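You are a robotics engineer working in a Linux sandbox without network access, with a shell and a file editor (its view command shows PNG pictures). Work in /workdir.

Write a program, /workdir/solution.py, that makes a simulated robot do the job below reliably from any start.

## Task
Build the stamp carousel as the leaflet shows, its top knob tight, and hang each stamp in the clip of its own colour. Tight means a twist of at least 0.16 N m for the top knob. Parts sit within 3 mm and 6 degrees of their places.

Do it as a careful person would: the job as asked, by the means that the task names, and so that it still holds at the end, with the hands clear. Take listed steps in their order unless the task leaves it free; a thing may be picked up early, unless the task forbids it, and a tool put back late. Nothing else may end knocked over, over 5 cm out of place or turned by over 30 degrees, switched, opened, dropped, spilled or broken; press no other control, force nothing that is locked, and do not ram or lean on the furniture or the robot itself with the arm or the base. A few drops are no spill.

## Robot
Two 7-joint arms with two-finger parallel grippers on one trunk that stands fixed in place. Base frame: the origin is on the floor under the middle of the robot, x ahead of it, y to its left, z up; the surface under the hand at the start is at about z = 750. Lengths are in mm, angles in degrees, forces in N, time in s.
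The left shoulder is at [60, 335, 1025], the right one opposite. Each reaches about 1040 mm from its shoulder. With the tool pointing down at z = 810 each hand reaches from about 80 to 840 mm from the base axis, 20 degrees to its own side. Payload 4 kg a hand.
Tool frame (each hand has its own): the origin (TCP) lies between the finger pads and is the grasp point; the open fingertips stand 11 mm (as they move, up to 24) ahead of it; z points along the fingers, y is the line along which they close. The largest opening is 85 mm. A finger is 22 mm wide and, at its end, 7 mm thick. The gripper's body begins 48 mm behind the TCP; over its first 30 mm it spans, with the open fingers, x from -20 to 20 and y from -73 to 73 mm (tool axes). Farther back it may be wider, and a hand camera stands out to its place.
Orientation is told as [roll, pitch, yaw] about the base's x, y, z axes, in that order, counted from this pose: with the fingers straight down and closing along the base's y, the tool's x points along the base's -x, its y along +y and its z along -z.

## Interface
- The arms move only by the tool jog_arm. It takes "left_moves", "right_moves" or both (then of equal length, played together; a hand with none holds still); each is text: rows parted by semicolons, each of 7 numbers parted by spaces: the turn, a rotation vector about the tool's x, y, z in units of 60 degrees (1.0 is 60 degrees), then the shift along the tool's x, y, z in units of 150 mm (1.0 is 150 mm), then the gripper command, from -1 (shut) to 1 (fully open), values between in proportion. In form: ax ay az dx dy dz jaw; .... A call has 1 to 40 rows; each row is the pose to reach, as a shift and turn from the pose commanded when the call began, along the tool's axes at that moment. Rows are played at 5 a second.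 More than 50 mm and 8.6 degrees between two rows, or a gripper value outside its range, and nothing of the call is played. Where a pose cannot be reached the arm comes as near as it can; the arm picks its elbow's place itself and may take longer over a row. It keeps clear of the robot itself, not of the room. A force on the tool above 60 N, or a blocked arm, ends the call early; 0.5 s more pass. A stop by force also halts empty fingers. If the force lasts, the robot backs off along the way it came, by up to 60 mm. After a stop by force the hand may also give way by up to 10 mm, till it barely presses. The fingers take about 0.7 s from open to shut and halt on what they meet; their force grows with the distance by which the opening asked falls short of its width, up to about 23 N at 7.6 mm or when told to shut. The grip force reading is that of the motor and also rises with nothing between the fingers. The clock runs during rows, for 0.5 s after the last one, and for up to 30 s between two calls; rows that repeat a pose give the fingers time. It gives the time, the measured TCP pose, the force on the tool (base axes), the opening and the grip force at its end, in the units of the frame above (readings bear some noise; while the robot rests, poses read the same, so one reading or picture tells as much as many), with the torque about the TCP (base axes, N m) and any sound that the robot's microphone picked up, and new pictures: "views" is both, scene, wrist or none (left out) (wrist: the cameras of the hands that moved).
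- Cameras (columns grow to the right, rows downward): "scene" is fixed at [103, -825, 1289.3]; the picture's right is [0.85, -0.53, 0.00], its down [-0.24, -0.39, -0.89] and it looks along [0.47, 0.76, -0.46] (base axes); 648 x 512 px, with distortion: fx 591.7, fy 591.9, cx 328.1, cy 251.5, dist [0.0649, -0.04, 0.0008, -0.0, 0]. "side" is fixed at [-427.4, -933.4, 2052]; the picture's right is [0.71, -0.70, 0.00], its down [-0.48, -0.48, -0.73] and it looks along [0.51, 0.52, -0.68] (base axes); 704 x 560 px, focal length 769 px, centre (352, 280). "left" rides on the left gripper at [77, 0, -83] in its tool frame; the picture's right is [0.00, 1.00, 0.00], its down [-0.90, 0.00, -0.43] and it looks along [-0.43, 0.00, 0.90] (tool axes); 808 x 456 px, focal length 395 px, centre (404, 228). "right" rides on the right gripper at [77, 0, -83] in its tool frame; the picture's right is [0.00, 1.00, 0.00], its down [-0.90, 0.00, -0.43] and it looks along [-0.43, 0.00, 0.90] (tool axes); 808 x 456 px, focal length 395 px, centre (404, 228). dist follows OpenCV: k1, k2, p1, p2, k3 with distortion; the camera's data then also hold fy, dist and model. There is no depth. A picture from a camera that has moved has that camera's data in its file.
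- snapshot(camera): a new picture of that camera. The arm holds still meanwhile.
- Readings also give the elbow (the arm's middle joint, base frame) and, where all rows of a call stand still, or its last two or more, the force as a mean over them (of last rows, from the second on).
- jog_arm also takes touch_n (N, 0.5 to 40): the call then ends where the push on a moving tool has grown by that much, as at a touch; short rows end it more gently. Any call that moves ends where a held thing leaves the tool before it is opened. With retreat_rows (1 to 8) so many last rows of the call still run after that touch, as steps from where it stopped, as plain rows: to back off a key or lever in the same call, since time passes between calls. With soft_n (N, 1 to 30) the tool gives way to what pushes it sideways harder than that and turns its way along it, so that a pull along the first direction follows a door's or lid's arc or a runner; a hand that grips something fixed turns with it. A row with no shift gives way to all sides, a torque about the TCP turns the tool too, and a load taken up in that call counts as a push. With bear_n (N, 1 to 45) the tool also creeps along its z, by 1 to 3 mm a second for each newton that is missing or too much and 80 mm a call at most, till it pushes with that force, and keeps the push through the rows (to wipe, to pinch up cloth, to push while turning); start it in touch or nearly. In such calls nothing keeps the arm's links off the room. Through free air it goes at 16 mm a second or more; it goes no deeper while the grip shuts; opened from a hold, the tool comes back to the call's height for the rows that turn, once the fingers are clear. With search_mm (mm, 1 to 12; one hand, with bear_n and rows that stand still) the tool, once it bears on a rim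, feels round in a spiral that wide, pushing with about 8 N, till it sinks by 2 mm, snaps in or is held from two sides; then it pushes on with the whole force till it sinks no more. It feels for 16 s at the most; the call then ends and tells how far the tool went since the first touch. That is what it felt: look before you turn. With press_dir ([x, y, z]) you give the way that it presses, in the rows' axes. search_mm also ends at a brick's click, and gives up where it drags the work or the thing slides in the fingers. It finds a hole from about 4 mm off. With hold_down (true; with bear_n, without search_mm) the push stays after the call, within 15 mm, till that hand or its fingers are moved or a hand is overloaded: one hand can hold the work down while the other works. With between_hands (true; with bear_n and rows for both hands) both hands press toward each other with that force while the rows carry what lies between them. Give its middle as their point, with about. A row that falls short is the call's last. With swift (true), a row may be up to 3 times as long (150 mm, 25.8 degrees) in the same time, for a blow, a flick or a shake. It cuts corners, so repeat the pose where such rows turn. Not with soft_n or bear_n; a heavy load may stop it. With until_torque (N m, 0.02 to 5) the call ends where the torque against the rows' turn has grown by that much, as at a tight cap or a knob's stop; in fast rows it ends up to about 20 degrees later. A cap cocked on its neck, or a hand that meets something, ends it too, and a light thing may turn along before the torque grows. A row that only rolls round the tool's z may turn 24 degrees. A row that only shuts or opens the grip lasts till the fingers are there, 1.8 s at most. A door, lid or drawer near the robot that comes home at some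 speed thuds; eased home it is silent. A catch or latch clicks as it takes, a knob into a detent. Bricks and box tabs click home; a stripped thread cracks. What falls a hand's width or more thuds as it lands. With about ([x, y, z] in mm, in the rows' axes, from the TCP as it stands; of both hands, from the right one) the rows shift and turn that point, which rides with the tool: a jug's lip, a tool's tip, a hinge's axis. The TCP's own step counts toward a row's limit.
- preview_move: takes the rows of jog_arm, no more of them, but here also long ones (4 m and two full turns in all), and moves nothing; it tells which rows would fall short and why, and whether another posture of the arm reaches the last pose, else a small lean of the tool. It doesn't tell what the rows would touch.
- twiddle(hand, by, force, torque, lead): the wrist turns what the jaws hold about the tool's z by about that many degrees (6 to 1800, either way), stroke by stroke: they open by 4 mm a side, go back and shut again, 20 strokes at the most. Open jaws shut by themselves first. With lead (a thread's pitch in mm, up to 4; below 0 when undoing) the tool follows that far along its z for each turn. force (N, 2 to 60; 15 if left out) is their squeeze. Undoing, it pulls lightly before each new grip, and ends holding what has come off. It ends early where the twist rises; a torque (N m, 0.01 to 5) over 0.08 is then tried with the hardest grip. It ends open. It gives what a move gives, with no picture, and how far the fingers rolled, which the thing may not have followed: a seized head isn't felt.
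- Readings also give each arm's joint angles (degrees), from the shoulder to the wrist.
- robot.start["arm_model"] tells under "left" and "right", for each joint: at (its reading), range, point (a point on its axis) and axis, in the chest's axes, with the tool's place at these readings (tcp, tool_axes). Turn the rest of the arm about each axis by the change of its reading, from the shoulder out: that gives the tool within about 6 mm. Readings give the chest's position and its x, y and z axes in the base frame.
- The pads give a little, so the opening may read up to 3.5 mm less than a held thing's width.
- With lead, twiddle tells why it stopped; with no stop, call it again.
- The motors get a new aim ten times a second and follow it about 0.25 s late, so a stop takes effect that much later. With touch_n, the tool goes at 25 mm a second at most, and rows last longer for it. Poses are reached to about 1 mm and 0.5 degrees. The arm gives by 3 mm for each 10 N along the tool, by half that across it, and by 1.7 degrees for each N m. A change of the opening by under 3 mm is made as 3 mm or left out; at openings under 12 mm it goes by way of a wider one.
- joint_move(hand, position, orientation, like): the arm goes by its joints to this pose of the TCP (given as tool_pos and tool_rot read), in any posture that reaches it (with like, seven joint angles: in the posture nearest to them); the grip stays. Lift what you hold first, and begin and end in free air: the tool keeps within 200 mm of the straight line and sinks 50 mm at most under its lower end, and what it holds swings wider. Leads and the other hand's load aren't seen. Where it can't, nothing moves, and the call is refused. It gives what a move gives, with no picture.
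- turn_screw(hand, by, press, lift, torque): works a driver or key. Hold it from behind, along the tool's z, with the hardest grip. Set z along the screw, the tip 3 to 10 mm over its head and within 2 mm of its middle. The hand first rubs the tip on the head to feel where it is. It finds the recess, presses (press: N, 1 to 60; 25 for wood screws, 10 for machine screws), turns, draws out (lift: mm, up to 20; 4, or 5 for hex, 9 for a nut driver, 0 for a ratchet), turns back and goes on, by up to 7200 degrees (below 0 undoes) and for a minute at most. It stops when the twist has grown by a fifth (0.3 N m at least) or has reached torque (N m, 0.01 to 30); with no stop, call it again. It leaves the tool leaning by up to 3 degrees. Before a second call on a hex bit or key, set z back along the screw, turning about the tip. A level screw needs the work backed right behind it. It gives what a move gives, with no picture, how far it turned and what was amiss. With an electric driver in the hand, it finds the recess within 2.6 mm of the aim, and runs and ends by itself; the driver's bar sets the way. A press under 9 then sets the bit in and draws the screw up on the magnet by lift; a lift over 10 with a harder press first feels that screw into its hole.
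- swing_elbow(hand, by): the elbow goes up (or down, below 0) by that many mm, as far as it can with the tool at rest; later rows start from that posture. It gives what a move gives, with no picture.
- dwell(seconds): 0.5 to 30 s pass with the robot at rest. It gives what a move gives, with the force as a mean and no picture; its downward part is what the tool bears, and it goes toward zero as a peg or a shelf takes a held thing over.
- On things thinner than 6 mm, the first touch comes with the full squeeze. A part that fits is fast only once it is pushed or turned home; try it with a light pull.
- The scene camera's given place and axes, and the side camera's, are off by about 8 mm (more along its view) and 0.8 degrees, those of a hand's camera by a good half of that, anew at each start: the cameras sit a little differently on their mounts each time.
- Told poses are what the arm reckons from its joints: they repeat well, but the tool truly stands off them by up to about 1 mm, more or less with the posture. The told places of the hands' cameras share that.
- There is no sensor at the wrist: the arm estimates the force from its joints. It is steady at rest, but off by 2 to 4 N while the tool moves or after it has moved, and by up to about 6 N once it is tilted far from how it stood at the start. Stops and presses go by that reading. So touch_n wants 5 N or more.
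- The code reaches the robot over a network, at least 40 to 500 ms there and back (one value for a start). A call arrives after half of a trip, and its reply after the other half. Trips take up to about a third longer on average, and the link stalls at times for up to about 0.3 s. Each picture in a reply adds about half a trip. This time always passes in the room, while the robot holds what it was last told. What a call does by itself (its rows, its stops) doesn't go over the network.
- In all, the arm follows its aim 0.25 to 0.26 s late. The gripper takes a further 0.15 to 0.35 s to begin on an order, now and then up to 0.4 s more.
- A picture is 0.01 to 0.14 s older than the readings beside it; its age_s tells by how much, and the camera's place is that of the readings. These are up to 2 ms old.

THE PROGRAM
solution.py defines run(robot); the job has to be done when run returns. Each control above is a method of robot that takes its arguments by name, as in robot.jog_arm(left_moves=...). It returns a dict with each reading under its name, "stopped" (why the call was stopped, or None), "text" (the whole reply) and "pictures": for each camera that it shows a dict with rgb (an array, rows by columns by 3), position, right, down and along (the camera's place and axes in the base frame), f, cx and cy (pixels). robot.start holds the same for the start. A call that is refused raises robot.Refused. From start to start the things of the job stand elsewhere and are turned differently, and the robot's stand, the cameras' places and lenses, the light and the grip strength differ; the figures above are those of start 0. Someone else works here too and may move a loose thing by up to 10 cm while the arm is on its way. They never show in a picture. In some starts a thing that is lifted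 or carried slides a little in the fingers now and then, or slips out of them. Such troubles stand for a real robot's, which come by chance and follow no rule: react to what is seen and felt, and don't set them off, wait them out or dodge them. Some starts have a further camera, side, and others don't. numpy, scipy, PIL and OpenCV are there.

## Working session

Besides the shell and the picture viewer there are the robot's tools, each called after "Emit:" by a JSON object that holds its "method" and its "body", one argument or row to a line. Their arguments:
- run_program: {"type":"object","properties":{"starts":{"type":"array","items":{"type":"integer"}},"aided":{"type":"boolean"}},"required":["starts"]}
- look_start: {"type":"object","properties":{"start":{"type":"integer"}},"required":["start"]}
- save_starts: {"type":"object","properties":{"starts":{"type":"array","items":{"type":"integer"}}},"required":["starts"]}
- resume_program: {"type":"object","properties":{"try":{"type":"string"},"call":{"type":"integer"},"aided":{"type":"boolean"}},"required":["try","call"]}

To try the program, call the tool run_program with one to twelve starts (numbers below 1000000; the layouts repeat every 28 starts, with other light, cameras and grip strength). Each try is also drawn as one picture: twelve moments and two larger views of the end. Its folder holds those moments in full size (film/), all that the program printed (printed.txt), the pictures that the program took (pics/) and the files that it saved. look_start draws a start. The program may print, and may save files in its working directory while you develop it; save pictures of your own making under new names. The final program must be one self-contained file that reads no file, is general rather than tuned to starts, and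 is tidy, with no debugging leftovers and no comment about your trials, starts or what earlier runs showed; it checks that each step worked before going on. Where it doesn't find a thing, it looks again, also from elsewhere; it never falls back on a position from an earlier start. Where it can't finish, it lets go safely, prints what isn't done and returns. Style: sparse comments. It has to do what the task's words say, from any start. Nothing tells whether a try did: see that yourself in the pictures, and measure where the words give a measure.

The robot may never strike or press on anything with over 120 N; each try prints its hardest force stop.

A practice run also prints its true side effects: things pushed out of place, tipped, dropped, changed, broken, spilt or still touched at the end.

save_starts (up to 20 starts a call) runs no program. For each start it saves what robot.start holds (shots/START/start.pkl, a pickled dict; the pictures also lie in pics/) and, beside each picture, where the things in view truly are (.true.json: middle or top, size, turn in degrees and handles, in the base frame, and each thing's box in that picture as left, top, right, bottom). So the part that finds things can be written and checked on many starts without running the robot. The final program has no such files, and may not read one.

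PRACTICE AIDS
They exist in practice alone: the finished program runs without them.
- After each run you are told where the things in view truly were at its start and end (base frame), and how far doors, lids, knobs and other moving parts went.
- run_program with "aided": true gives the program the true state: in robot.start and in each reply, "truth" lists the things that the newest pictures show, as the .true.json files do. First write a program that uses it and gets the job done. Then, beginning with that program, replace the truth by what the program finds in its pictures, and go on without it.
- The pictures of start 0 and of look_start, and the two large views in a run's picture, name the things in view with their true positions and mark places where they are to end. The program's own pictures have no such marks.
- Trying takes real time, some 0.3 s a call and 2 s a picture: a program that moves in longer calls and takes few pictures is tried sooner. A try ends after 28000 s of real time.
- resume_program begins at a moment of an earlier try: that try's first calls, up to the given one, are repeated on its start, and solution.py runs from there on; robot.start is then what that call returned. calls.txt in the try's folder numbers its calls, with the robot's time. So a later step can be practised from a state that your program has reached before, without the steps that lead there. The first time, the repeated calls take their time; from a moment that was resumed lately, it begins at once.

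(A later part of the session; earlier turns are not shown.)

```bash
cd /workdir && cat src/e_find.py
```

```text
class Plan:
    """Pictures laid flat on a level plane over the table, 2 mm a cell."""

    corner, cell = np.array([100.0, -720.0]), 2.0

    def __init__(self, views, back=850):
        self.views, self.cells = views, (round((back + 30 - self.corner[0]) / self.cell), 700)

    def layers(self, images, height):
        ends = np.float32([[0, 0], [9, 0], [9, 9], [0, 9]])
        for view, image in zip(self.views, images):
            below = (view.eye.p[:2] - self.corner) / self.cell + ends
            pixels = view.eye.local(np.c_[self.corner + self.cell * below, np.full(4, height)])
            frame = np.array([[view.focal, 0, view.middle[0]], [0, view.focal, view.middle[1]], [0, 0, 1]])
            H = np.linalg.lstsq(np.c_[below[:, ::-1], np.ones(4)], pixels @ frame.T, rcond=None)[0].T
            flat, seen = (cv2.warpPerspective(m, H, self.cells[::-1], flags=cv2.INTER_LINEAR | cv2.WARP_INVERSE_MAP)
                          for m in (image, view.free))
            depth = np.add.outer(H[2, 1] * np.arange(self.cells[0]), H[2, 0] * np.arange(self.cells[1])) + H[2, 2]
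            yield flat.astype(np.float32), (seen * (depth > 40) * np.clip((620 - depth) / 250, 0, 1)).astype(np.float32)

    def vote(self, layers):
        total, count = 0, 0.35
        for flat, seen in layers:
            total, count = total + flat * seen, count + seen
        return total / count

    def paint(self, name, height):
        return self.vote(self.layers([view.paint(name) for view in self.views], height)) / 255

    def brightness(self, height):
        return self.layers([view.image[..., 1] for view in self.views], height)

    def dark_spots(self, height, radius, ring):
        """High where a dark disc has a brighter ring all round it."""
        n = round(ring / self.cell)
        kernel = (abs(np.hypot(*np.mgrid[-n:n + 1, -n:n + 1]) - ring / self.cell) < 0.5).astype(np.uint8)
        layers = []
        for flat, seen in self.brightness(height):
            middle = cv2.GaussianBlur(flat, (0, 0), radius / self.cell / 2)
            like = np.clip(1 - (middle + 8) / (cv2.erode(flat, kernel) + 8), 0, 0.6)
            layers.append((like, cv2.erode(seen, kernel)))
        return self.vote(layers)

    def blur(self, image, width):
        return cv2.GaussianBlur(image, (0, 0), width / self.cell)

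    def index(self, points):
        cell = np.clip(np.rint((points[..., :2] - self.corner) / self.cell), 0, np.array(self.cells) - 1).astype(int)
        return cell[..., 0], cell[..., 1]

    def places(self):
        return self.corner + self.cell * np.moveaxis(np.indices(self.cells), 0, -1)

    def peaks(self, stack, count, apart, least):
        """The best cells of a stack of maps: value, layer and place."""
        stack, places, found = np.array(stack), self.places(), []
        best, layer = stack.max(0), stack.argmax(0)
        for _ in range(count):
            i = np.unravel_index(best.argmax(), best.shape)
            if best[i] < least:
                break
            found.append((best[i], layer[i], places[i]))
            best[np.linalg.norm(places - places[i], axis=-1) < apart] = -9
        return found


def balance_colours(views):
    spots = grid(np.arange(300, 640, 6.0), np.arange(-420, 420, 6.0), [TABLE])
    colours = np.vstack([view.pick(view.image, view.pixels(spots[view.shows(spots)])) for view in views]) + 1
    tint, grey = colours / colours.mean(1, keepdims=True), np.ones(3)
    for spread in (0.16, 0.08, 0.04):
        plain = (abs(tint - grey).max(1) < spread) & (colours.mean(1) > 50)
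        grey = np.median(tint[plain], 0)
    views[0].camera.grey = (grey * np.median(colours[plain])).astype(np.float32)
    for view in views:
        view.maps = {key: m for key, m in view.maps.items() if key == "edges"}


def best_views(point, views, count):
    seen = [view for view in views if view.shows(point + 12 * CORNERS).mean() > 0.6]
    return sorted(seen, key=lambda view: np.linalg.norm(view.eye.p - point))[:count]


def paint_groups(part):
    names = {str(k): colour for k, colour in enumerate(part.colours)} | {"wood": "wood", "black": "black"}
    groups = [(colour, np.flatnonzero(part.shape.paints == key)) for key, colour in names.items()]
    return [(colour, i) for colour, i in groups if len(i)]


def gleam(sleeve, view):
    """How clearly a bright streak runs along the sleeve from end to end and no farther, 0 to 1."""
    angles = np.radians(heading(sleeve.pose.local(view.eye.p)) + np.arange(-60, 61, 8))
    lines = 9 * np.c_[np.cos(angles), np.sin(angles), 0 * angles][:, None] + np.outer((-4, 3, 14, 26, 38, 49, 56), UP)
    light = np.log(view.pick(view.image, view.pixels(sleeve.pose(lines))).min(-1) + 25)
    beyond = np.maximum(light[:, ::6].max(1), np.median(light))
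    return np.clip((light[:, 1:-1].min(1) - beyond).max() / 0.25, 0, 1)


def likeness(part, view, others=()):
    """How well the view bears out the part's pose, 0 to 1, and how much of the part it can see."""
    points, tangents, weight, share = outline(part, view, others)
    if share < 0.1:
        return 0.0, 0.0
    points = part.pose(points)
    uv, normal, strength = view.edges(points, tangents @ part.pose.R.T, 3)
    miss = ((view.pixels(points) - uv) * normal).sum(1) / max(1, 200 / view.eye.local(part.centre)[2])
    scores = [np.average(np.sqrt(strength) * np.exp(-0.5 * miss ** 2), weights=weight)]
    shape, eye, tints = part.shape, part.pose.local(view.eye.p), []
    if shape is TUBE:
        scores[0] += 0.4 * max(0, gleam(part, view) - scores[0])
    for colour, i in paint_groups(part):
        i = i[(shape.normals[i] * unit(eye - shape.skin[i])).sum(1) > 0.3]
        i = i[::len(i) // 60 + 1]
        points = part.pose(shape.skin[i])
        points = points[unhidden(points, view, [part] + in_front(part, view, others))]
        if len(points) > 3:
            tints.append((like_paint(view.colours(points), colour, 0.35).mean(), 0.3 if colour == "wood" else 1))
    if tints:
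        scores.append(np.average([t for t, _ in tints], weights=[w for _, w in tints]))
    return float(np.prod(scores) ** (1 / len(scores))), share


def agreement(part, views, others=()):
    score, share = np.array([likeness(part, view, others) for view in views] + [(0, 0.1)]).T
    return score @ share / share.sum()


def rough_scores(part, places, turns, views, edges):
    """Quick scores of many poses at once, by colours or by edges."""
    shape, total = part.shape, 0
    for view in views:
        eye = np.einsum("nij,ni->nj", turns, view.eye.p - places)
        ray = unit(eye - shape.centre)

        def placed(points):
            return places[:, None] + points @ turns.transpose(0, 2, 1)

        if edges:
            i = np.random.default_rng(0).permutation(len(shape.points))[:700]
            a, b = ray @ shape.face1[i].T, ray @ shape.face2[i].T
            pose, j = np.nonzero(np.where(shape.sharp[i], np.maximum(a, b) > 0, abs(a + b) < 0.25))
            R, i = turns[pose], i[j]
            points = places[pose] + np.einsum("nij,nj->ni", R, shape.points[i])
            uv, normal = view.normals(points, np.einsum("nij,nj->ni", R, shape.tangents[i]))
            like = view.contrast(uv, normal) * view.pick(view.free, uv)
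            total += np.bincount(pose, like * shape.length[i], len(places)) / np.bincount(pose, shape.length[i], len(places))
        groups = paint_groups(part)
        for colour, i in groups:
            i = np.random.default_rng(0).permutation(i)[:120 // len(groups)]
            facing = np.clip(ray @ shape.normals[i].T, 0.01, 0.5)
            like = view.pick(view.paint(colour), view.pixels(placed(shape.skin[i]))) / 255
            total += (like * facing).sum(1) / facing.sum(1) / len(groups)
    return total


def lowest(shape, turns):
    return (turns[:, 2] @ shape.cloud[::3].T).min(1)


def search(part, anchor, spots, turns, views, others, tries=3):
    """Tries the part with its anchor at each spot and in each turn. Gives the best score and pose."""
    flat = (turns[:, 2, 2] > 0.9999).all() or (abs(turns[:, 2, 2]) < 1e-4).all()
    low = np.tile(lowest(part.shape, turns), len(spots))
    places = (spots[:, None] - turns @ anchor).reshape(-1, 3)
    turns = np.tile(turns, (len(spots), 1, 1))
    keep = np.flatnonzero(abs(places[:, 2] + low - TABLE - 5) < 11)
    if len(keep) > 700 and part.colours:
        keep = keep[np.argsort(-rough_scores(part, places[keep], turns[keep], views[:3], False))[:700]]
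    if len(keep):
        keep = keep[np.argsort(-rough_scores(part, places[keep], turns[keep], views[:4], True))]
    tried, results = [], [(0.0, None)]
    for k in keep:
        trial = part.at(Pose(places[k], turns[k]))
        if all(difference(trial, pose) > 4 for pose in tried):
            tried.append(trial.pose)
            tilt = 0.1 if flat else 10
            fit([Prior(trial, [5, 5, 4, tilt, tilt, 10])], views, (5, 4, 3, 2), others)
            height = trial.cloud()[:, 2].min() - TABLE
            score = agreement(trial, views, others) - 0.03 * max(0, -2 - height)
            results.append((score + 0.04 * (flat and min(abs(height), abs(height - BOARD)) < 2), trial.pose))
            if len(tried) == tries:
                break
    return max(results, key=lambda result: result[0])


def difference(part, pose):
    """How far the part's surface stands out of its shape at another pose."""
    return part.shape.gap(pose.local(part.pose(part.shape.cloud[::9]))).max()


def attitudes(leans, spins, step=12):
    """Turns whose axis leans by those angles, all round, with each of the spins about it."""
    turns = []
    for angle in leans:
        ways = max(1, round(360 * math.sin(math.radians(angle)) / step))
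        turns += [turn(angle * toward(360 * k / ways)) @ yawed(spin + 360 * k / ways) for k in range(ways) for spin in spins]
    return np.array(turns)


def around(place, heights, reach=3.0):
    return np.r_[place, 0] + grid((-reach, 0, reach), (-reach, 0, reach), heights)


def stamp_guesses(part, plan):
    shape = part.shape
    anchor = UP * (shape.head + shape.height) / 2
    half = 180 if shape is LARGE_STAMP else 90
    standing = [attitudes((0,), range(0, half, 6)), attitudes((10, 18), range(0, half, 12), 7)]
    lying = [attitudes((76, 88, 100), range(0, half, 45), 8), attitudes((32, 46, 60, 112, 180), range(0, half, 30), 14)]
    filled = [cv2.morphologyEx(view.paint(part.colours[0]), cv2.MORPH_CLOSE, disc(9)) for view in plan.views]
    peaks = []
    for heights, families in ((np.array([12, 20, 28]), lying), (anchor[2] + np.array([0, 4, 8]), standing)):
        heights = heights + TABLE
        votes = [plan.blur(plan.vote(plan.layers(filled, height)) / 255, 7) for height in heights]
        peaks += [(vote, heights[k], place, families) for vote, k, place in plan.peaks(votes, 3, 20, 0.2)]
    for _, height, place, families in sorted(peaks, key=lambda peak: -peak[0]):
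        yield anchor, around(place, height + np.array([-3, 2]), 2.5), families


def disc(radius):
    return cv2.getStructuringElement(cv2.MORPH_ELLIPSE, (2 * radius + 1,) * 2)


def knob_guesses(part, plan):
    heights = TABLE + np.array([8, 15, 22, 30])
    votes = [plan.blur(plan.paint("brass", height), 7) for height in heights]
    families = [attitudes((0,), (0,)), attitudes((55, 70, 85), (0,), 15), attitudes((15, 165, 180), (0,), 15)]
    for _, k, place in plan.peaks(votes, 4, 30, 0.25):
        yield KNOB.centre, around(place, TABLE + np.array([14.5, 18.5, 22.5])), families


def wheel_guesses(part, plan):
    clips = [np.minimum(plan.blur(plan.paint(colour, TABLE + 12), 7), 0.2) for colour in part.colours]
    headings, votes = np.arange(0, 360, 8), []
    for angle in headings:
        shifts = [np.rint(-part.shape.reach * toward(angle + 90 * k)[:2] / plan.cell).astype(int) for k in range(4)]
        votes.append(sum(np.roll(clip, shift, (0, 1)) for clip, shift in zip(clips, shifts)))
    for _, k, place in plan.peaks(votes, 2, 30, 0.25):
        level = attitudes((0,), headings[k] + np.arange(-8, 9, 4))
        tilted = np.vstack([turn(7 * toward(a)) @ level for a in range(0, 360, 45)])
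        steps = np.arange(-7.5, 8, 2.5)
        yield np.zeros(3), np.r_[place, TABLE] + grid(steps, steps, (0, BOARD)), [level, tilted]


def sleeve_guesses(part, plan):
    heights = TABLE + SLEEVE + np.array([0, BOARD])
    for _, k, place in plan.peaks([plan.dark_spots(height, 3, 6.6) for height in heights], 4, 15, 0.15):
        yield UP * SLEEVE, around(place, heights[k:k + 1], 1.2), [attitudes((0,), (0,)), attitudes((10,), (0,))]
    # A lying sleeve shows a bright streak between darker flanks.
    u, v = np.mgrid[-14:15, -14:15] * plan.cell
    headings, streaks = np.arange(0, 180, 10), []
    layers = list(plan.brightness(TABLE + 17))
    covered = plan.vote((1, seen) for _, seen in layers)
    light = np.log(plan.vote(layers) / (covered + 1e-3) + 40)
    steel = (1 - plan.blur(plan.paint("wood", TABLE + 17), 3)) * cv2.erode(covered, disc(8))
    steel *= np.clip(1 - 3 * plan.blur(plan.paint("cloth", TABLE + 17), 15), 0, 1)
    for angle in headings:
        c, s, _ = toward(angle)
        strips = [np.exp(-0.5 * ((v * c - u * s - off) / 2) ** 2) * (abs(u * c + v * s) < 22) for off in (-8, 0, 8)]
        left, middle, right = (cv2.filter2D(light, -1, strip / strip.sum()) for strip in strips)
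        streaks.append((middle - np.maximum(left, right)) * steel)
    for _, k, place in plan.peaks(streaks, 6, 25, 0.06):
        spots = np.r_[place, TABLE] + grid(np.arange(-7.5, 8, 1.5), np.arange(-4.5, 5, 1.5), [8.7]) @ yawed(headings[k]).T
        for rise, slopes in (0, (90,)), (BOARD, (90,)), (BOARD / 2, (80, 100)):
            turns = [yawed(headings[k] + a) @ turn([0, slope, 0]) for a in range(-6, 7, 3) for slope in slopes]
            yield TUBE.centre, spots + rise * UP, [np.array(turns)]


def find_foot(views):
    plan = Plan(views)
    layers = []
    for flat, seen in plan.brightness(TABLE + 9):
        def mean(inner, outer):
            r = np.hypot(*np.mgrid[-38:39, -38:39]) * plan.cell
            kernel = np.float32((r >= inner) & (r < outer))
            share = cv2.filter2D(seen, -1, kernel / kernel.sum())
            return cv2.filter2D(np.log(flat + 10) * seen, -1, kernel / kernel.sum()) / (share + 1e-3), share
        (middle, a), (ring, b) = mean(40, 58), mean(62, 74)
        layers.append((ring - middle, a * b * (np.minimum(a, b) > 0.3)))
    results = [(0.0, None)]
    for _, _, place in plan.peaks([plan.vote(layers)], 4, 60, 0.1):
        foot = Part("foot", FOOT, (), Pose([*place, TABLE]))
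        fit([Prior(foot, [8, 8, 1, 0.1, 0.1, 0.1])], views, (8, 5, 3, 2))
        results.append((agreement(foot, views), foot.pose))
    return max(results, key=lambda result: result[0])


def find_boards(views):
    plan = Plan(views)
    wood = np.minimum(plan.paint("wood", TABLE + BOARD), 0.6)
    headings, votes = np.arange(-30, 31, 3), []
    u, v = np.mgrid[-90:91, -90:91] * plan.cell
    for angle in headings:
        c, s, _ = toward(angle)
        kernel = np.float32((abs(u * c + v * s) < 135) & (abs(v * c - u * s) < 105))
        votes.append(cv2.filter2D(wood, -1, kernel / kernel.sum()))
    return [Part("board", PLANK, (), Pose([*place, TABLE], yawed(headings[k])))
            for _, k, place in plan.peaks(votes, 2, 230, 0.3)]


GUESSES = {LARGE_STAMP: stamp_guesses, SMALL_STAMP: stamp_guesses, KNOB: knob_guesses, TUBE: sleeve_guesses,
           LARGE_WHEEL: wheel_guesses, SMALL_WHEEL: wheel_guesses}


def find(part, views, others, back):
    """Looks for a loose part in the views. Gives the best score and pose."""
    best = 0.0, None
    for anchor, spots, families in GUESSES[part.shape](part, Plan(views, back)):
        spot = spots.mean(0)
        near = best_views(spot, views, 5)
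        if not near or any(other.shape.gap(other.pose.local(spot)) < 2 for other in others):
            continue
        for turns in families:
            score, pose = search(part, anchor, spots, turns, near, others)
            if score > best[0] and not overlaps(part.at(pose), others):
                best = score, pose
        if best[0] > 0.64:
            break
    return best


def overlaps(part, others):
    points = part.cloud()[::3]
    return any((other.shape.gap(other.pose.local(points)) < -1.5).mean() > 0.04
               or np.linalg.norm(other.centre - part.centre) < 12 for other in others
               if np.linalg.norm(other.centre - part.centre) < other.shape.radius + part.shape.radius)


def read_label(stamp, views, others):
    """Turns a large stamp's pose so that its label, pale with dark print, is on the -y side."""
    spots = grid(np.arange(-16, 17, 2.0), [10.2], (7.5, 9.5, 11.5))
    for view in views if stamp.shape is LARGE_STAMP else ():
        ray = stamp.pose.local(view.eye.p)
        face = stamp.pose(spots * (1, np.sign(ray[1]), 1))
        face = face[unhidden(face, view, [stamp] + in_front(stamp, view, others))]
        if len(face) > 25:
            _, saturation, value = view.colours(face).T
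            signs = (0.38 - np.median(saturation)) / 0.1, (np.log(value + 0.05).std() - 0.14) / 0.08
            stamp.label -= np.clip(800 * ray[1] / (ray @ ray), -2, 2) ** 3 * np.clip(signs, -1, 1).sum()
    stamp.label = np.clip(stamp.label, -20, 20)
    if stamp.label < 0:
        stamp.pose, stamp.label = spun(stamp.pose, 180), -stamp.label


LARGE_COLOURS, SMALL_COLOURS = ("red", "yellow", "green", "blue"), ("pink", "orange", "teal", "purple")


def kit():
    return ([Part("large wheel", LARGE_WHEEL, LARGE_COLOURS), Part("small wheel", SMALL_WHEEL, SMALL_COLOURS)]
            + [Part(colour + " stamp", LARGE_STAMP, (colour,)) for colour in LARGE_COLOURS]
            + [Part(colour + " stamp", SMALL_STAMP, (colour,)) for colour in SMALL_COLOURS]
            + [Part("knob", KNOB, ("brass",)), Part("first sleeve", TUBE), Part("second sleeve", TUBE)])
```

```bash
cd /workdir && cat src/f_scene.py
```

```text
CARRY = TABLE + np.array([92, 135, 205, 260])
PITCH, TWIST = 1.0, 0.26


class Scene:
    """What stands on the table, and the room that it leaves for a hand."""

    def __init__(self):
        self.parts, self.boards, self.cloth = [], [], np.zeros((0, 3))
        self.back, self.wall = math.inf, math.inf

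    def set_boards(self, boards):
        """The hands stay over the work area: the leaflets lean behind it, and a wall stands at its left."""
        self.boards = boards
        middle = np.mean([board.pose.p for board in boards], 0)
        self.back, self.wall = middle[0] + 215, middle[1] + 545

    def besides(self, *parts):
        return [part for part in self.parts if part not in parts]

    def fixed_gap(self, points):
        gaps = [points[:, 2] - TABLE, self.wall - points[:, 1]]
        gaps.append(np.maximum((self.back - points[:, 0]) * 0.8 + (points[:, 2] - TABLE) * 0.6, points[:, 2] - TABLE - 275))
        return min(np.min(gaps), *(PLANK.gap(board.pose.local(points)).min() for board in self.boards), 30)

    def hand_room(self, tool, opening, things):
        centre, half = hand_boxes(opening)
        half = half + np.array([0, 0, 2, 3] * 2 + [3] * 7)[:, None]
        room = self.fixed_gap(tool((centre[:, None] + half[:, None] * CORNERS).reshape(-1, 3)))
        clouds = [(tool.local(self.cloth), np.arange(len(centre)))] if tool.p[2] < TABLE + 100 else []
        for thing in things + self.boards:
            near = np.flatnonzero(box_gap(tool.local(thing.centre), centre, half) < thing.shape.radius + room)
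            if len(near):
                points = thing.shape.points if thing.shape is PLANK else thing.shape.cloud
                clouds.append(((tool.inverse() @ thing.pose)(points), near))
        for points, near in clouds:
            for k in near:
                close = points[abs(points[:, 2] - centre[k, 2]) < half[k, 2] + room]
                room = min(room, box_gap(close, centre[k], half[k]).min(initial=room))
        return room

    def part_room(self, part, things):
        points, room = part.pose(part.shape.cloud[::3]), 30
        for thing in things:
            if np.linalg.norm(thing.centre - part.centre) < thing.shape.radius + part.shape.radius + room:
                room = min(room, thing.shape.gap(thing.pose.local(points)).min())
        return room

    def inside(self, place):
        """How far the place lies within the span of the two boards."""
        corners = np.vstack([board.pose(CORNERS * (135, 105, 0)) for board in self.boards])[:, :2]
        return cv2.pointPolygonTest(cv2.convexHull(np.float32(corners)), (float(place[0]), float(place[1])), True)

    def floor(self, place, radius):
        """Height of the level ground within that radius, or None at an edge or off the boards' span."""
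        if self.inside(place) < radius / 2:
            return None
        gap = min((abs(board.pose.local(np.r_[place[:2], 0])[:2]) - (135, 105)).max() for board in self.boards)
        return TABLE if gap > radius else TABLE + BOARD if gap < -radius else None


class Grip:
    """How a part sits in the hand. The tool pose is given in the part's frame."""

    def __init__(self, tool, waist, width, firm=True):
        self.pose, self.waist, self.width, self.opening, self.firm = tool.inverse(), UP * waist, width, width + 12, firm

    def tool(self, pose):
        return pose @ self.pose.inverse()

    def tilt(self):
        return math.degrees(math.atan2(self.pose.R[0, 2], -self.pose.R[2, 2]))


def band_grip(part, band, spin, tilt):
    """A grip on a round band, for a camera heading round the part's axis and a tilt of the fingers to it."""
    height, radius, depth = band
    axes = hand_down(spin, tilt)
    # A part that lies low is taken with the pads' lower corners.
    corner = (depth - 11) * np.clip(2 * (part.pose.R @ axes)[2, 0], -1, 1) * (lean(part.pose.R) > 45)
    return Grip(Pose(UP * height - axes @ (corner, 0, fingertip(2 * radius) - depth), axes), height, 2 * radius)


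def pinch(part, height, side, tilt):
    """A grip across the part however it lies, good enough to drag it; None if the pads cannot get round it."""
    axes, points, spot = hand_down(side, tilt), part.cloud(), part.pose(UP * height)
    tips = spot + 6 * axes[:, 2]
    tips[2] = max(tips[2], points[:, 2].min() + 3 + 11 * abs(axes[2, 0]))
    x, y, z = ((points - tips) @ axes).T
    y, (low, _, deep) = y[(abs(x) < 12) & (z < 1)], (spot - tips) @ axes
    if abs(low) > 9 or deep > -1 or not len(y) or np.ptp(y) > 70:
        return None
    tool = Pose(tips + axes @ (0, (y.min() + y.max()) / 2, -fingertip(np.ptp(y))), axes)
    return Grip(part.pose.inverse() @ tool, height, np.ptp(y), False)


class Route:
    """A checked way in: where the hand hovers, in which posture, and where it ends."""

    def __init__(self, arm, hover, posture, goal, cost):
        self.arm, self.hover, self.posture, self.goal, self.cost = arm, hover, posture, goal, cost


class Arm:
    def __init__(self, robot, name, scene):
        self.robot, self.name, self.scene = robot, name, scene
        self.side = 1 if name == "left" else -1
        start = robot.start
        self.chain = Chain(start["arm_model"][name], Pose(start["chest position"], np.array(start["chest axes"]).T))
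        self.camera, self.held, self.grip, self.parked = Camera(), None, None, False
        self.first = View(start["pictures"][name], self.camera, 85.0)
        self.offsets = [self.first.tool.p - start[f"{name}_tool_pos"]]
        self.note(start)
        self.aim, self.opening = self.tool, 85.0

    def note(self, reply):
        def reading(key):
            return np.array(reply[f"{self.name}_{key}"], float)

        self.joints, self.width, self.force = reading("joint angles"), float(reading("grip_width")), reading("ft_force")
        axes = Rotation.from_euler("xyz", reading("tool_rot"), degrees=True).as_matrix() @ DOWN
        self.told = reading("tool_pos")
        self.tool = Pose(self.told + np.median(self.offsets, 0), axes)

    def settle(self, reply, goal):
        """Takes in a reply. True if the hand got there."""
        self.note(reply)
        miss, give = goal.offset(self.tool), 0.4 * np.linalg.norm(self.force)
        arrived = not reply["stopped"] and np.linalg.norm(miss[:3]) < 3.5 + give and np.linalg.norm(miss[3:]) < 2.5
        pressing = not reply["stopped"] and np.linalg.norm(self.force) > 6
        self.aim, self.parked = goal if arrived or pressing else self.tool, False
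        if self.held and self.width < self.grip.width / 2:
            part = self.let_go()
            self.jaws(self.grip.width + 9)
            raise Mishap(f"the {part.name} slipped out of the fingers")
        return arrived

    def let_go(self):
        part, self.held = self.held, None
        part.pose = self.tool @ self.grip.pose
        return part

    def play(self, poses, **options):
        inverse = self.aim.inverse()
        rows = [[*turn_of((inverse @ pose).R) / 60, *(inverse @ pose).p / 150, self.opening / 42.5 - 1] for pose in poses]
        text = ";".join(" ".join(f"{value:.5f}" for value in row) for row in rows)
        return self.settle(self.robot.jog_arm(**{f"{self.name}_moves": text}, **options), poses[-1])

    def slide(self, *goals, step=40.0, **options):
        """Straight moves through the goals. True if the hand got there."""
        poses = [self.aim]
        for goal in goals:
            poses += poses[-1].path(goal, step)
        return all(self.play(poses[k:k + 18], **options) for k in range(1, len(poses), 18))

    def creep(self, goal, touch):
        """A straight move that ends at a touch. True if the hand got there, or nearly."""
        return any(self.slide(goal, touch_n=touch) or np.linalg.norm(goal.p - self.tool.p) < 2.2 for _ in range(2))

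    def feel(self):
        """Circles with a light push till the held part sinks, and follows it down."""
        self.play([self.aim] * 2, bear_n=8, search_mm=4, press_dir=(-self.aim.R[2]).tolist())
        self.aim = self.tool

    def jaws(self, opening):
        self.opening = opening
        self.play([self.aim] * 2)

    def twiddle(self, angle):
        """Turns the knob. Gives how far the fingers rolled and whether the twist stopped them."""
        reply = self.robot.twiddle(hand=self.name, by=angle, force=15, torque=TWIST, lead=PITCH)
        self.note(reply)
        self.aim, self.opening = self.tool, self.width
        return reply["fingers rolled"], "torque asked" in (reply["stopped"] or "")

    def look(self):
        view = View(self.robot.snapshot(camera=self.name)["pictures"][self.name], self.camera, self.width)
        self.offsets.append(view.tool.p - self.told)
        return view

    def strain(self, q):
        """A cost for a posture; infinite where it will not do."""
        margin, joints = self.chain.margin(q), self.chain.forward(q)[2]
        if margin < 2 or joints[3, 1] > self.scene.wall - 60 or joints[3, 1] * self.side < 40:
            return math.inf
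        return 0.05 * abs(q[2]) + 0.6 * max(0, 14 - margin) + 8 * (q[5] < 0)

    def trace(self, q, poses):
        """The posture after straight moves through the poses, and the worst strain on the way."""
        last, worst = self.chain.forward(q)[0], self.strain(q)
        for goal in poses:
            for pose in last.path(goal, 25):
                q = self.chain.follow(q, pose)
                if q is None or self.chain.margin(q) < 1:
                    return None, math.inf
                worst = max(worst, self.strain(q))
            last = goal
        return q, worst

    def perch(self, pose, height):
        """The pose raised till the hand and its load are at that height, and kept within easy reach."""
        centre, half = hand_boxes(40)
        low = (pose(centre)[:, 2] - half @ abs(pose.R[2])).min()
        if self.held:
            low = min(low, (pose @ self.grip.pose)(self.held.shape.cloud[::7])[:, 2].min())
        pose = pose + UP * max(0, height - low)
        out = pose(self.chain.wrist) - self.chain.shoulder
        farthest = math.sqrt(max(705 ** 2 - out[2] ** 2, 1))
        return pose + unit(out * (1, 1, 0)) * min(0, farthest - across(out))

    def route(self, poses):
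        """The best way to play the poses, from the first on, or None if the arm cannot."""
        postures = [(self.strain(q), q) for q in self.chain.postures(poses[-1], (0, -18, 18, -36, 36, -60, 60))]
        for cost, q in sorted(postures, key=lambda posture: posture[0])[:5]:
            if cost < math.inf:
                q, cost = self.trace(q, poses[-2::-1])
            if cost < math.inf and self.trace(q, [self.perch(poses[0], CARRY[0] + 20)])[1] < math.inf:
                return Route(self, poses[0], q, poses[-1], cost)
        return None

    def room(self, tool):
        room = self.scene.hand_room(tool, self.width, self.scene.parts)
        if self.held:
            load = self.held.at(tool @ self.grip.pose)
            room = min(room, self.scene.part_room(load, self.scene.parts), self.scene.fixed_gap(load.cloud()[::5]))
        return room

    def lifts(self, pose, posture):
        """For each carrying height, a pose that is reached from there by a clear straight move, and its posture."""
        least = min(3, self.room(pose) - 1)
        for height in CARRY:
            perch = self.perch(pose, height)
            q = self.trace(posture, [perch])[0]
            if q is None or any(self.room(step) < least for step in pose.path(perch, 20)):
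                return
            yield perch, q

    def transits(self, route):
        """Ways to the route's hover, the lowest first: up, across by the joints, down."""
        ways = [(*a, *b) for a in self.lifts(self.aim, self.joints) for b in self.lifts(route.hover, route.posture)]
        for up, start, over, end in sorted(ways, key=lambda way: way[0].p[2] + way[2].p[2]):
            tools = [self.chain.forward(q)[0] for q in np.linspace(start, end, int(abs(end - start).max() / 5) + 2)]
            places, low = np.array([tool.p for tool in tools]), min(up.p[2], over.p[2])
            direct = places[:, 2].min() > low - 48 and off_line(places, up.p, over.p).max() < 190
            if direct and all(self.room(tool) > 16 * (low < CARRY[-1]) for tool in tools):
                yield up, over, end

    def swing(self, goal, posture):
        angles = Rotation.from_matrix(goal.R @ DOWN).as_euler("xyz", degrees=True)
        try:
            reply = self.robot.joint_move(hand=self.name, position=(goal.p + self.told - self.tool.p).tolist(),
                                          orientation=angles.tolist(), like=posture.tolist())
        except self.robot.Refused:
            return False
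        if not self.settle(reply, goal):
            raise Mishap(f"the {self.name} arm was held up")
        return True

    def cross(self, route):
        for up, over, posture in itertools.islice(self.transits(route), 4):
            if np.linalg.norm(up.p - self.aim.p) > 1 and not self.slide(up):
                raise Mishap(f"the {self.name} hand could not rise")
            if self.swing(over, posture):
                return True
        return False

    def travel(self, route):
        """Goes to above the route's hover, if need be by way of a high place before the shoulder."""
        if self.cross(route):
            return
        for side in (0, -90, 90, 180):
            middle = self.route([Pose(self.chain.shoulder * (1, 0.75, 0) + (370, 0, TABLE + 300), hand_down(side))])
            if middle and self.cross(middle) and self.cross(route):
                return
        raise Mishap(f"the {self.name} hand found no way there")

    def descend(self, route):
        if np.linalg.norm(route.hover.p - self.aim.p) > 1 and not self.slide(route.hover):
            raise Mishap(f"the {self.name} hand could not come down")

    def go(self, route):
        self.travel(route)
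        self.descend(route)

    def park(self):
        if not self.parked:
            self.go(self.route([Pose(self.chain.shoulder * (1, 1, 0) + (250, 0, TABLE + 310), hand_down(0))]))
            self.parked = True
```

```bash
cd /workdir && cat src/g_watch.py src/h_plan.py
```

```text
STACK = {"first sleeve": FOOT_TOP, "large wheel": FOOT_TOP + SLEEVE, "second sleeve": FOOT_TOP + SLEEVE + HUB,
         "small wheel": FOOT_TOP + 2 * SLEEVE + HUB, "knob": FOOT_TOP + 2 * SLEEVE + 2 * HUB}
BELIEVABLE = 0.5
WIDE_FIT = 8, 5, 3, 2, 2


def is_stamp(part):
    return part.shape in (LARGE_STAMP, SMALL_STAMP)


def is_wheel(part):
    return part.shape in (LARGE_WHEEL, SMALL_WHEEL)


def resting(part, sideways):
    level = lean(part.pose.R) < 2.5
    return Prior(part, [sideways, sideways, 1.0] + [0.2 if level else 2.0] * 2 + [3 * sideways])


class Watch:
    """Finds the parts with the hands' cameras and keeps track of them."""

    def __init__(self, robot):
        self.scene = Scene()
        self.arms = [Arm(robot, name, self.scene) for name in ("left", "right")]
        self.foot = Part("foot", FOOT)
        self.parts = {part.name: part for part in kit()}
        self.given_up, self.dice = [], np.random.default_rng(0)

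    def loose(self):
        return [part for part in self.scene.parts if not part.mounted and part is not self.foot]

    def mounted(self):
        return [part for part in self.scene.parts if part.mounted]

    def missing(self):
        held = [arm.held for arm in self.arms]
        return [part for part in self.parts.values() if part not in self.scene.parts and part not in held]

    def forget(self, parts):
        self.scene.parts = self.scene.besides(*parts)
        for part in parts:
            part.mounted = False

    def wheel_of(self, stamp):
        return self.parts["large wheel" if stamp.shape is LARGE_STAMP else "small wheel"]

    def seat(self, part):
        """Where the part belongs. A stamp's label faces outward; the others keep their turn."""
        if not is_stamp(part):
            return stood_up(part.pose, self.foot.pose.p + UP * STACK[part.name])
        wheel = self.wheel_of(part)
        out = wheel.pose.R @ toward(90 * wheel.colours.index(part.colours[0]))
        return Pose(wheel.pose(5 * UP) + wheel.shape.reach * out - part.shape.seat * UP, yawed(heading(out) + 90))

    def take(self, arm):
        for other in self.arms:
            if other is not arm:
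                other.park()
        return arm

    def nearest(self, place):
        return min(self.arms, key=lambda arm: (not arm.held, across(place - arm.chain.shoulder)))

    def view_from(self, arm, place, side):
        """A picture with the camera high over that place, or as near as the arm gets."""
        place = np.r_[place[:2], TABLE + (290 if arm.held else 232)] - 77 * toward(side)
        place[:2] = np.minimum(place[:2], (self.scene.back, self.scene.wall - 130))
        out = (place - arm.chain.shoulder) * (1, 1, 0)
        place += unit(out) * (np.clip(across(out), 250, 600 if arm.held else 630) - across(out))
        route = arm.route([Pose(place, hand_down(side))])
        if route is None:
            return []
        self.take(arm).go(route)
        if not arm.held and arm.width < 60:
            arm.jaws(85)
        return [arm.look()]

    def circle(self, place):
        """Pictures of a place from three sides."""
        arm, start = self.nearest(place), self.dice.uniform(-25, 25)
        sides = start + np.array([180, -100 * arm.side, 10 * arm.side])
        return [view for side in sides for view in self.view_from(arm, place + 95 * toward(side), side)]

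    def tour(self, arm, middle):
        stops = (-290, 250, 180), (-150, 250, 180), (-60, 40, -90), (-60, 210, -90), (130, 250, 0), (-60, 400, 90)
        return [view for x, y, side in stops for view in self.view_from(arm, middle + (x, arm.side * y, 0), arm.side * side)]

    def survey(self):
        views = {arm: [arm.first] for arm in self.arms}
        score, pose = find_foot([arm.first for arm in self.arms])
        middle = pose.p if score > 0.2 else np.mean([arm.tool.p for arm in self.arms], 0) + (80, -40, 0)
        self.scene.wall = max(middle[1] + 520, 470)
        for shift in (0, -70, 70):
            for arm, own in views.items():
                own += self.tour(arm, middle + (shift, 0, 0))
                calibrate_on_pads(own)
                balance_colours(own)
            everything = sum(views.values(), [])
            score, self.foot.pose = find_foot(everything)
            boards = find_boards(everything)
            if score > 0.3 and len(boards) == 2:
                break
        else:
            raise Trouble("the foot and the two boards were not found")
        priors = [Prior(part, [10, 10, 0.3, 0.05, 0.05, 5]) for part in [self.foot] + boards]
        fit(priors, everything, WIDE_FIT, calibrate=True)
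        self.scene.set_boards(boards)
        self.scene.parts = [self.foot]
        self.seek(everything)
        for arm, own in views.items():
            near = [part for part in self.scene.parts if len(best_views(part.centre, own, 3)) > 2]
            fit([resting(part, 3) for part in near], own, (3, 2, 2), self.scene.parts, calibrate=True)
        self.mark_cloth(Plan(everything))

    def mark_cloth(self, plan):
        places = plan.places()[::5, ::5][plan.blur(plan.paint("cloth", TABLE + 15), 8)[::5, ::5] > 0.4]
        places = places[places[:, 0] < self.scene.back]
        for part in self.scene.parts:
            places = places[np.linalg.norm(places - part.centre[:2], axis=1) > part.shape.radius + 15]
        self.scene.cloth = np.vstack([np.c_[places, np.full(len(places), TABLE + height)] for height in (15, 35)])

    def seek(self, views):
        for part in self.missing():
            score, pose = find(part, views, self.scene.parts, self.scene.back)
            if score > BELIEVABLE + 0.06:
                part.pose, part.label = pose, 0.0
                read_label(part, views, self.scene.parts)
                self.scene.parts.append(part)

    def doubted(self, views, parts):
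        """The parts that the views show not to be where they were; those just nudged are followed."""
        gone = []
        for part in parts:
            score, share = np.array([likeness(part, view, self.scene.parts) for view in views]).T
            if share.max() > 0.7 and score @ share / share.sum() < BELIEVABLE:
                trial = part.at(part.pose)
                fit([resting(trial, 2)], views, WIDE_FIT, self.scene.parts)
                if agreement(trial, views, self.scene.parts) < BELIEVABLE - 0.1:
                    gone.append(part)
                else:
                    part.pose = trial.pose
        return gone

    def review(self, views):
        if views:
            self.forget(self.doubted(views, self.loose()))
            self.seek(views)

    def hunt(self):
        """Finds lost parts again: first round their last places, then all over the table."""
        for part in self.missing():
            if part in self.missing() and part.pose is not None:
                self.review(self.circle(part.centre))
        middle = np.mean([board.pose.p for board in self.scene.boards], 0) + (60, 0, 0)
        for arm in self.arms:
            if self.missing():
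                self.review(self.tour(arm, middle + self.dice.uniform(-45, 45, 3)))
        self.given_up = self.missing()

    def check_hold(self, arm, view):
        """Measures how the part sits in the fingers. False if it cannot be made out there."""
        part, waist, others = arm.held, arm.grip.waist, self.scene.parts
        part.pose = view.tool @ arm.grip.pose
        read_label(part, [view], others)
        expected = outline(part, view, others)[2].sum() + 1e-6
        jaws, axis = view.tool.R[:, 1], part.pose.R[:, 2]
        axes = np.c_[cross(jaws, axis), jaws, axis]

        def fitted(swing, shift, play, reaches=WIDE_FIT):
            trial = part.at(part.pose)
            Prior(trial, [1] * 6, pivot=waist).move(np.r_[-shift * UP, swing * jaws])
            fit([Prior(trial, [3, 0.5, play, 0.7, 5, 8], axes, waist)], [view], reaches, others)
            # A pose gains nothing by hiding edges, and large swings are unlikely.
            shown = min(1, outline(trial, view, others)[2].sum() / expected)
            swung = abs(part.pose.offset(trial.pose)[3:] @ jaws)
            return agreement(trial, [view], others) * math.sqrt(shown) - swung / 400, trial.pose

        score, pose = fitted(0, 0, 0.15, (3, 2, 2))
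        results = [(score + 0.035, pose)]
        for swing, shift in grid((0, 8, -8, 18, -18), (0, 4, -3, 8)):
            if len(results) > 1 and max(score for score, _ in results) > 0.73:
                break
            results.append(fitted(swing, shift, 3))
        score, part.pose = max(results, key=lambda result: result[0])
        arm.grip.pose = view.tool.inverse() @ part.pose
        return score > BELIEVABLE - 0.1

    def carry_along(self, base, before):
        """What hangs on the foot or on a wheel follows it."""
        for part in self.mounted():
            if base is self.foot:
                part.pose = part.pose + (base.pose.p - before.p)
            elif is_stamp(part) and self.wheel_of(part) is base:
                part.pose = base.pose @ before.inverse() @ part.pose

    def check_wheel(self, wheel, views, others):
        """Measures a mounted wheel's turn and tilt; it spins freely."""
        before, seat = wheel.pose, self.seat(wheel)
        others = [part for part in others if not (part.mounted and is_stamp(part) and self.wheel_of(part) is wheel)]

        def fitted(spin):
            trial = wheel.at(spun(seat, spin))
            fit([Prior(trial, [0.7, 0.7, 0.7, 1.5, 1.5, 8], pivot=np.zeros(3))], views, WIDE_FIT, others)
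            return agreement(trial, views, others), trial.pose

        score, pose = fitted(0)
        if score < BELIEVABLE and max(likeness(wheel, view, others)[1] for view in views) > 0.2:
            spins = sorted(range(0, 360, 5), key=lambda spin: -agreement(wheel.at(spun(seat, spin)), views, others))
            score, pose = max([(score + 0.08, pose)] + [fitted(spin) for spin in spins[:3]], key=lambda result: result[0])
        if score > 0.3:
            wheel.pose = pose
            self.carry_along(wheel, before)
        return score

    def check_carousel(self, views):
        """Measures where the foot and its wheels stand. False if the views do not show them there."""
        others = self.scene.parts + [arm.held for arm in self.arms if arm.held]
        before = self.foot.pose
        fit([Prior(self.foot, [3, 3, 0.7, 0.1, 0.1, 0.1], pivot=np.zeros(3))], views, WIDE_FIT, others)
        self.carry_along(self.foot, before)
        scores = [self.check_wheel(wheel, views, others) for wheel in filter(is_wheel, self.mounted())]
        return agreement(self.foot, views, others) > 0.4 or max(scores, default=0) > BELIEVABLE

    def find_carousel(self):
        for _ in range(3):
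            views, before = self.circle(self.foot.pose.p), self.foot.pose
            if views and self.check_carousel(views):
                return views
            score, pose = find_foot(views) if views else (0, None)
            if score > 0.3:
                before, self.foot.pose = self.foot.pose, pose
                self.carry_along(self.foot, before)
                if self.check_carousel(views):
                    return views
        raise Trouble("the carousel is no longer to be found")

    def seen_seated(self, part, views):
        """True if the views show the part in its place; it then counts as mounted."""
        seat, pivot = self.seat(part), UP * (part.shape.seat if is_stamp(part) else 0)
        if is_stamp(part) and across(part.centre - seat.p) < 10:
            seat = stood_up(part.pose, seat.p)
        trial, others = part.at(seat), self.scene.besides(part)
        if is_wheel(part):
            self.check_wheel(trial, views, others)
        else:
            fit([Prior(trial, [1.5, 1.5, 1.5, 3, 3, 10], pivot=pivot)], views, WIDE_FIT, others)
        off = np.linalg.norm(trial.pose(pivot) - seat(pivot))
        if agreement(trial, views, others) < BELIEVABLE - 0.08 or off > 3 or lean(trial.pose.R) > 6:
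            return False
        self.scene.parts = others + [part]
        part.pose, part.mounted = trial.pose, True
        return True


REACH = 590
SLANTED = 0, -25, 25, -45, 45, -58, 58, -34, 34
ANY_TILT = -90, 90, -65, 65, -115, 115, -125, 125, -135, 135


class Planner(Watch):
    """Chooses grips, arms and ways."""

    site = None

    def rated(self, part, grips):
        """The grips for which there is room, with their costs, the cheapest first."""
        options = []
        for cost, grip in grips:
            tool = grip.tool(part.pose)
            if (lean(-tool.R) > 62 or self.scene.hand_room(tool, grip.width, []) < 1
                    or self.scene.hand_room(tool, grip.width + 3 * (not grip.firm), [part]) < -0.7):
                continue
            for spare in (12, 6):
                grip.opening = grip.width + spare
                room = min(self.scene.hand_room(backed(tool, back), grip.opening, self.scene.besides(part)) + 1.5 * (not back)
                           for back in (0, 12, 24, 45))
                if room > 2.5 and self.scene.hand_room(tool, grip.opening, [part]) > 1:
                    sideways = abs(tool.R[2, 1]) * (across(part.pose.R[:, 2]) > 0.7)
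                    options.append((cost + 30 / room + lean(-tool.R) ** 2 / 600 + 6 - spare / 2 + 8 * sideways, grip))
                    break
        return sorted(options, key=lambda option: option[0])

    def grips(self, part, tilts):
        """Ways to take the part by its band where it lies."""
        spins = range(0, 360, 15)
        if across(part.pose.R[:, 2]) > 0.7:
            spins = heading(part.pose.R[2]) + np.array([0, 180, 14, -14, 166, -166, 28, -28, 152, -152])
        bands = part.shape.bands if lean(part.pose.R) > 135 else part.shape.bands[:1]
        return self.rated(part, [(tilt ** 2 / 600 * (abs(tilt) < 60), band_grip(part, band, spin, tilt))
                                 for band, spin, tilt in itertools.product(bands, spins, tilts)])

    def pinches(self, part):
        """Ways to get hold of the part at all; pads along or across its axis are best."""
        heights = np.linspace(7, part.shape.height - 7, round(part.shape.height / 14))
        grips = (pinch(part, *how) for how in itertools.product(heights, range(0, 360, 15), (0, 25, 45, 60)))
        return self.rated(part, [(30 * grip.pose.R[1, 2] ** 2 * (1 - grip.pose.R[1, 2] ** 2), grip) for grip in grips if grip])

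    def pick_route(self, arm, part, grip):
        tool = grip.tool(part.pose)
        route = arm.route([backed(tool, 45), tool])
        lifted = [] if part is self.foot or part.mounted or not grip.firm else [part.pose + rise * UP for rise in (20, 45, 70)]
        if route and lifted and (arm.trace(route.posture, [tool, grip.tool(lifted[-1])])[1] == math.inf
                                 or not self.clear_way(part, grip, lifted[::-1], self.loose(), 0.5)):
            return None
        return route

    def clear_way(self, part, grip, places, skip=(), need=2.5):
        """The tool poses that take the part through the places, if hand and part have room."""
        things = self.scene.besides(part)
        way = places[:1] + [pose for a, b in zip(places, places[1:]) for pose in a.path(b, 15)]
        for pose in way[::-1]:
            if (self.scene.hand_room(grip.tool(pose), grip.width + 9 * (pose is way[-1]), things) < need
                    or self.scene.part_room(part.at(pose), [thing for thing in things if thing not in skip]) < need):
                return None
        return [grip.tool(pose) for pose in places]

    def lowest_hold(self, grip, seat):
        """Where a part must be let go, since the spindle would meet the hand."""
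        for rise in range(0, 70, 2):
            if self.scene.hand_room(grip.tool(seat + rise * UP), grip.width + 9, [self.foot]) > 2:
                break
        return seat + rise * UP

    def spindle_route(self, arm, part, grip):
        stack = [other for other in self.mounted() if not is_stamp(other)] + [self.foot]
        spins = -135 * arm.side - heading(grip.pose.R[0]) + np.array([0, 30, -30, 60, -60, 90, -90, 135, -135, 180])
        if part.shape is SMALL_WHEEL:
            spins = [heading(self.parts["large wheel"].pose.R[:, 0]) + 45]
        routes = []
        for spin in spins if abs(grip.tilt()) < 15 else ():
            hover = Pose(self.foot.pose.p + UP * (SPINDLE_TOP + 18), yawed(spin))
            seat = Pose(self.foot.pose.p + UP * STACK[part.name], hover.R)
            tools = self.clear_way(part, grip, [hover, self.lowest_hold(grip, seat)], stack, 1.9)
            routes += filter(None, [tools and arm.route(tools)])
            if routes and routes[-1].cost < 1:
                break
        return min(routes, key=lambda route: route.cost, default=None)

    def clip_way(self, stamp, spin):
        """The stamp's poses before its clip, in its mouth and in its seat."""
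        seat = self.seat(stamp)
        return [spun(seat + shift, spin) for shift in (10 * UP - 29 * seat.R[:, 1], 10 * UP, 0 * UP)]

    def clip_route(self, arm, stamp, grip):
        routes, large = [], stamp.shape is LARGE_STAMP
        for spin in (0, 180) if large else (0, 90, 180, 270):
            way = self.clip_way(stamp, spin)
            tools = self.clear_way(stamp, grip, [way[0] + 30 * UP] + way, [self.wheel_of(stamp)])
            route = tools and arm.route(tools)
            if route:
                askew = wrap(heading(tools[0].R[:, 0]) - heading(way[0].p - way[1].p), 180)
                route.cost += abs(askew) / 6 + spin / 6 * large
                routes.append(route)
        return min(routes, key=lambda route: route.cost, default=None)

    def mount_route(self, arm, part, grip):
        return (self.clip_route if is_stamp(part) else self.spindle_route)(arm, part, grip)

    def free_spots(self, arm, part, avoid=None):
        """Roomy level places within the arm's easy reach and off the carousel's ground, the best first."""
        places = grid(np.arange(250, 700, 15.0), np.arange(-480, 480, 15.0), [0])
        radius = np.hypot(*part.shape.cloud[:, :2].T).max() + 4
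        things = [other.cloud()[::25] for other in self.scene.besides(part)] + [self.scene.cloth[::3]]
        room = np.linalg.norm(places[:, None, :2] - np.vstack(things)[:, :2], axis=-1).min(1) - radius
        reach = np.hypot(*(places - arm.chain.shoulder)[:, :2].T)
        costs = np.hypot(*(places - part.centre)[:, :2].T) / 90 + 300 / np.clip(room, 1, 70) + abs(reach - 450) / 50
        fit_for = (room > 12) & (reach > 310) & (reach < 600) & (off_line(places, self.foot.pose.p, self.site) > 135 + radius)
        if avoid is not None:
            fit_for &= off_line(places, avoid.centre, avoid.centre) > (50 if avoid is part else 155)
        spots = []
        for place in places[fit_for][np.argsort(costs[fit_for])]:
            floor = all(across(place - spot) > 40 for spot in spots) and self.scene.floor(place, radius)
            if floor:
                spots.append(place + floor * UP)
        return spots[:8]

    def can_raise(self, part, pose):
        """Whether the part, once laid there, can easily be taken aslant to be stood up."""
        before, part.pose = part.pose, pose
        routes = (self.pick_route(arm, part, grip) for _, grip in self.grips(part, (-45, 45))[:2] for arm in self.arms)
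        able = any(route and route.cost < 4 for route in routes)
        part.pose = before
        return able

    def rest_route(self, arm, part, grip, slant, spots):
        """A way to put the part down on one of the spots, with its axis at that slant."""
        tilt = grip.tilt() - math.copysign(slant, grip.tilt())
        for rank, spot in enumerate(spots if abs(tilt) < 65 else ()):
            inward, routes = heading(arm.chain.shoulder - spot), []
            for side in inward + (tilt > 0) * 180 + np.array([0, 40, -40, 80, -80, 120, -120, 180]):
                R = hand_down(side, tilt) @ grip.pose.R
                R = R if slant else shortest_turn(R[:, 2], UP) @ R
                pose = Pose(spot - R @ part.shape.centre * (1, 1, 0) - UP * lowest(part.shape, R[None])[0], R)
                tools = self.clear_way(part, grip, [pose + 35 * UP, pose], need=1 if slant or is_wheel(part) else 5)
                if tools and self.scene.hand_room(backed(tools[1], 45), grip.width + 9, self.scene.besides(part)) > 5:
                    route = arm.route(tools)
                    if route and (not slant or self.can_raise(part, pose)):
                        routes.append(route)
                if routes and routes[-1].cost < 2:
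                    break
            if routes:
                best = min(routes, key=lambda route: route.cost)
                best.cost += rank / 2
                return best
        return None

    def plan(self, part, grips, onward):
        """The cheapest (cost, route, grip) with which the part can be taken and then carried on, or None."""
        plans = []
        for cost, grip in grips:
            best = min((plan[0] for plan in plans), default=math.inf)
            if cost > best - 0.5 or len(plans) >= 24:
                break
            for arm in self.arms:
                pick = self.pick_route(arm, part, grip)
                total = pick and cost + pick.cost + max(0, across(part.centre - arm.chain.shoulder) - 550) / 20
                rest = pick and total < best and onward(arm, part, grip)
                if rest:
                    plans.append((total + rest.cost, pick, grip))
        return min(plans, key=lambda plan: plan[0], default=None)

    def plan_shift(self, part, avoid=None):
        """A plan that stands the part up on a free spot or, failing that, lays it there."""
        spots = {arm: self.free_spots(arm, part, avoid) for arm in self.arms}
        poses = [part.pose]
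        if part.shape is TUBE and lean(part.pose.R) > 45:
            poses.append(part.pose @ Pose(UP * SLEEVE, turn([180, 0, 0])))
        for slant, tilts in (0, (0,)), (0, SLANTED), (90, ANY_TILT), (102, ANY_TILT):
            plans = []
            for part.pose in poses:
                plan = self.plan(part, self.grips(part, tilts),
                                 lambda arm, _, grip: self.rest_route(arm, part, grip, slant, spots[arm]))
                plans += [(plan, part.pose)] if plan else []
            if plans:
                plan, part.pose = min(plans, key=lambda entry: entry[0][0])
                return plan
        return None

    def drag_route(self, arm, part, grip):
        """A level pull that takes the part clear of its neighbours; the hover is where it sets out."""
        others = self.scene.besides(part)
        things = np.vstack([other.cloud()[::25] for other in others] + [self.scene.cloth[::3]])
        ends = [part.centre + length * toward(angle) for length in (55, 90) for angle in range(0, 360, 20)]
        ends = [end for end in ends if self.scene.inside(end) > -15]
        rooms = [min(off_line(things, end, end).min(), 70) + min(across(end - self.foot.pose.p), 190) / 2 for end in ends]
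        for k, rise in itertools.product(np.argsort(rooms)[::-1][:12], (12, 3)):
            start = part.pose + rise * UP
            way = start.path(start + (ends[k] - part.centre), 10)
            if all(self.scene.hand_room(grip.tool(pose), grip.width, others) > 1
                   and self.scene.part_room(part.at(pose), others + self.scene.boards) > -1 for pose in [start] + way):
                tools, pick = [grip.tool(start), grip.tool(way[-1])], self.pick_route(arm, part, grip)
                if arm.trace(arm.joints if arm.held else pick.posture, tools + [backed(tools[1], 45)])[1] < math.inf:
                    return Route(arm, tools[0], None, tools[1], (165 - rooms[k]) / 8)
        return None

    def in_the_way(self, site):
        """Loose parts that would hinder the foot on its way to that site, or the work there."""
        found = []
        for part in self.loose():
            points = part.cloud()[::9]
            needed = 70 if part.name in ("first sleeve", "large wheel") else 112
            needed += 30 * (lean(part.pose.R) > 45)
            path = off_line(points, self.foot.pose.p, site).min() if across(site - self.foot.pose.p) > 1 else math.inf
            if off_line(points, site, site).min() < needed or path < 70:
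                found.append(part)
        return found

    def choose_site(self):
        """Where to build: both arms must reach all round the spindle."""
        here = self.foot.pose.p
        places = [place for place in grid(np.arange(400, 620, 15.0), np.arange(-120, 121, 15.0), [here[2]])
                  if self.scene.floor(place, 70) == TABLE]

        def cost(place):
            far = max(across(place - arm.chain.shoulder) for arm in self.arms)
            moving = 0 if place is here else 5 + across(place - here) / 100 + max(0, far - 530) / 40
            return moving + 3 * len(self.in_the_way(place)) + max(0, far - REACH)

        self.site = min([here] + places, key=cost)
```

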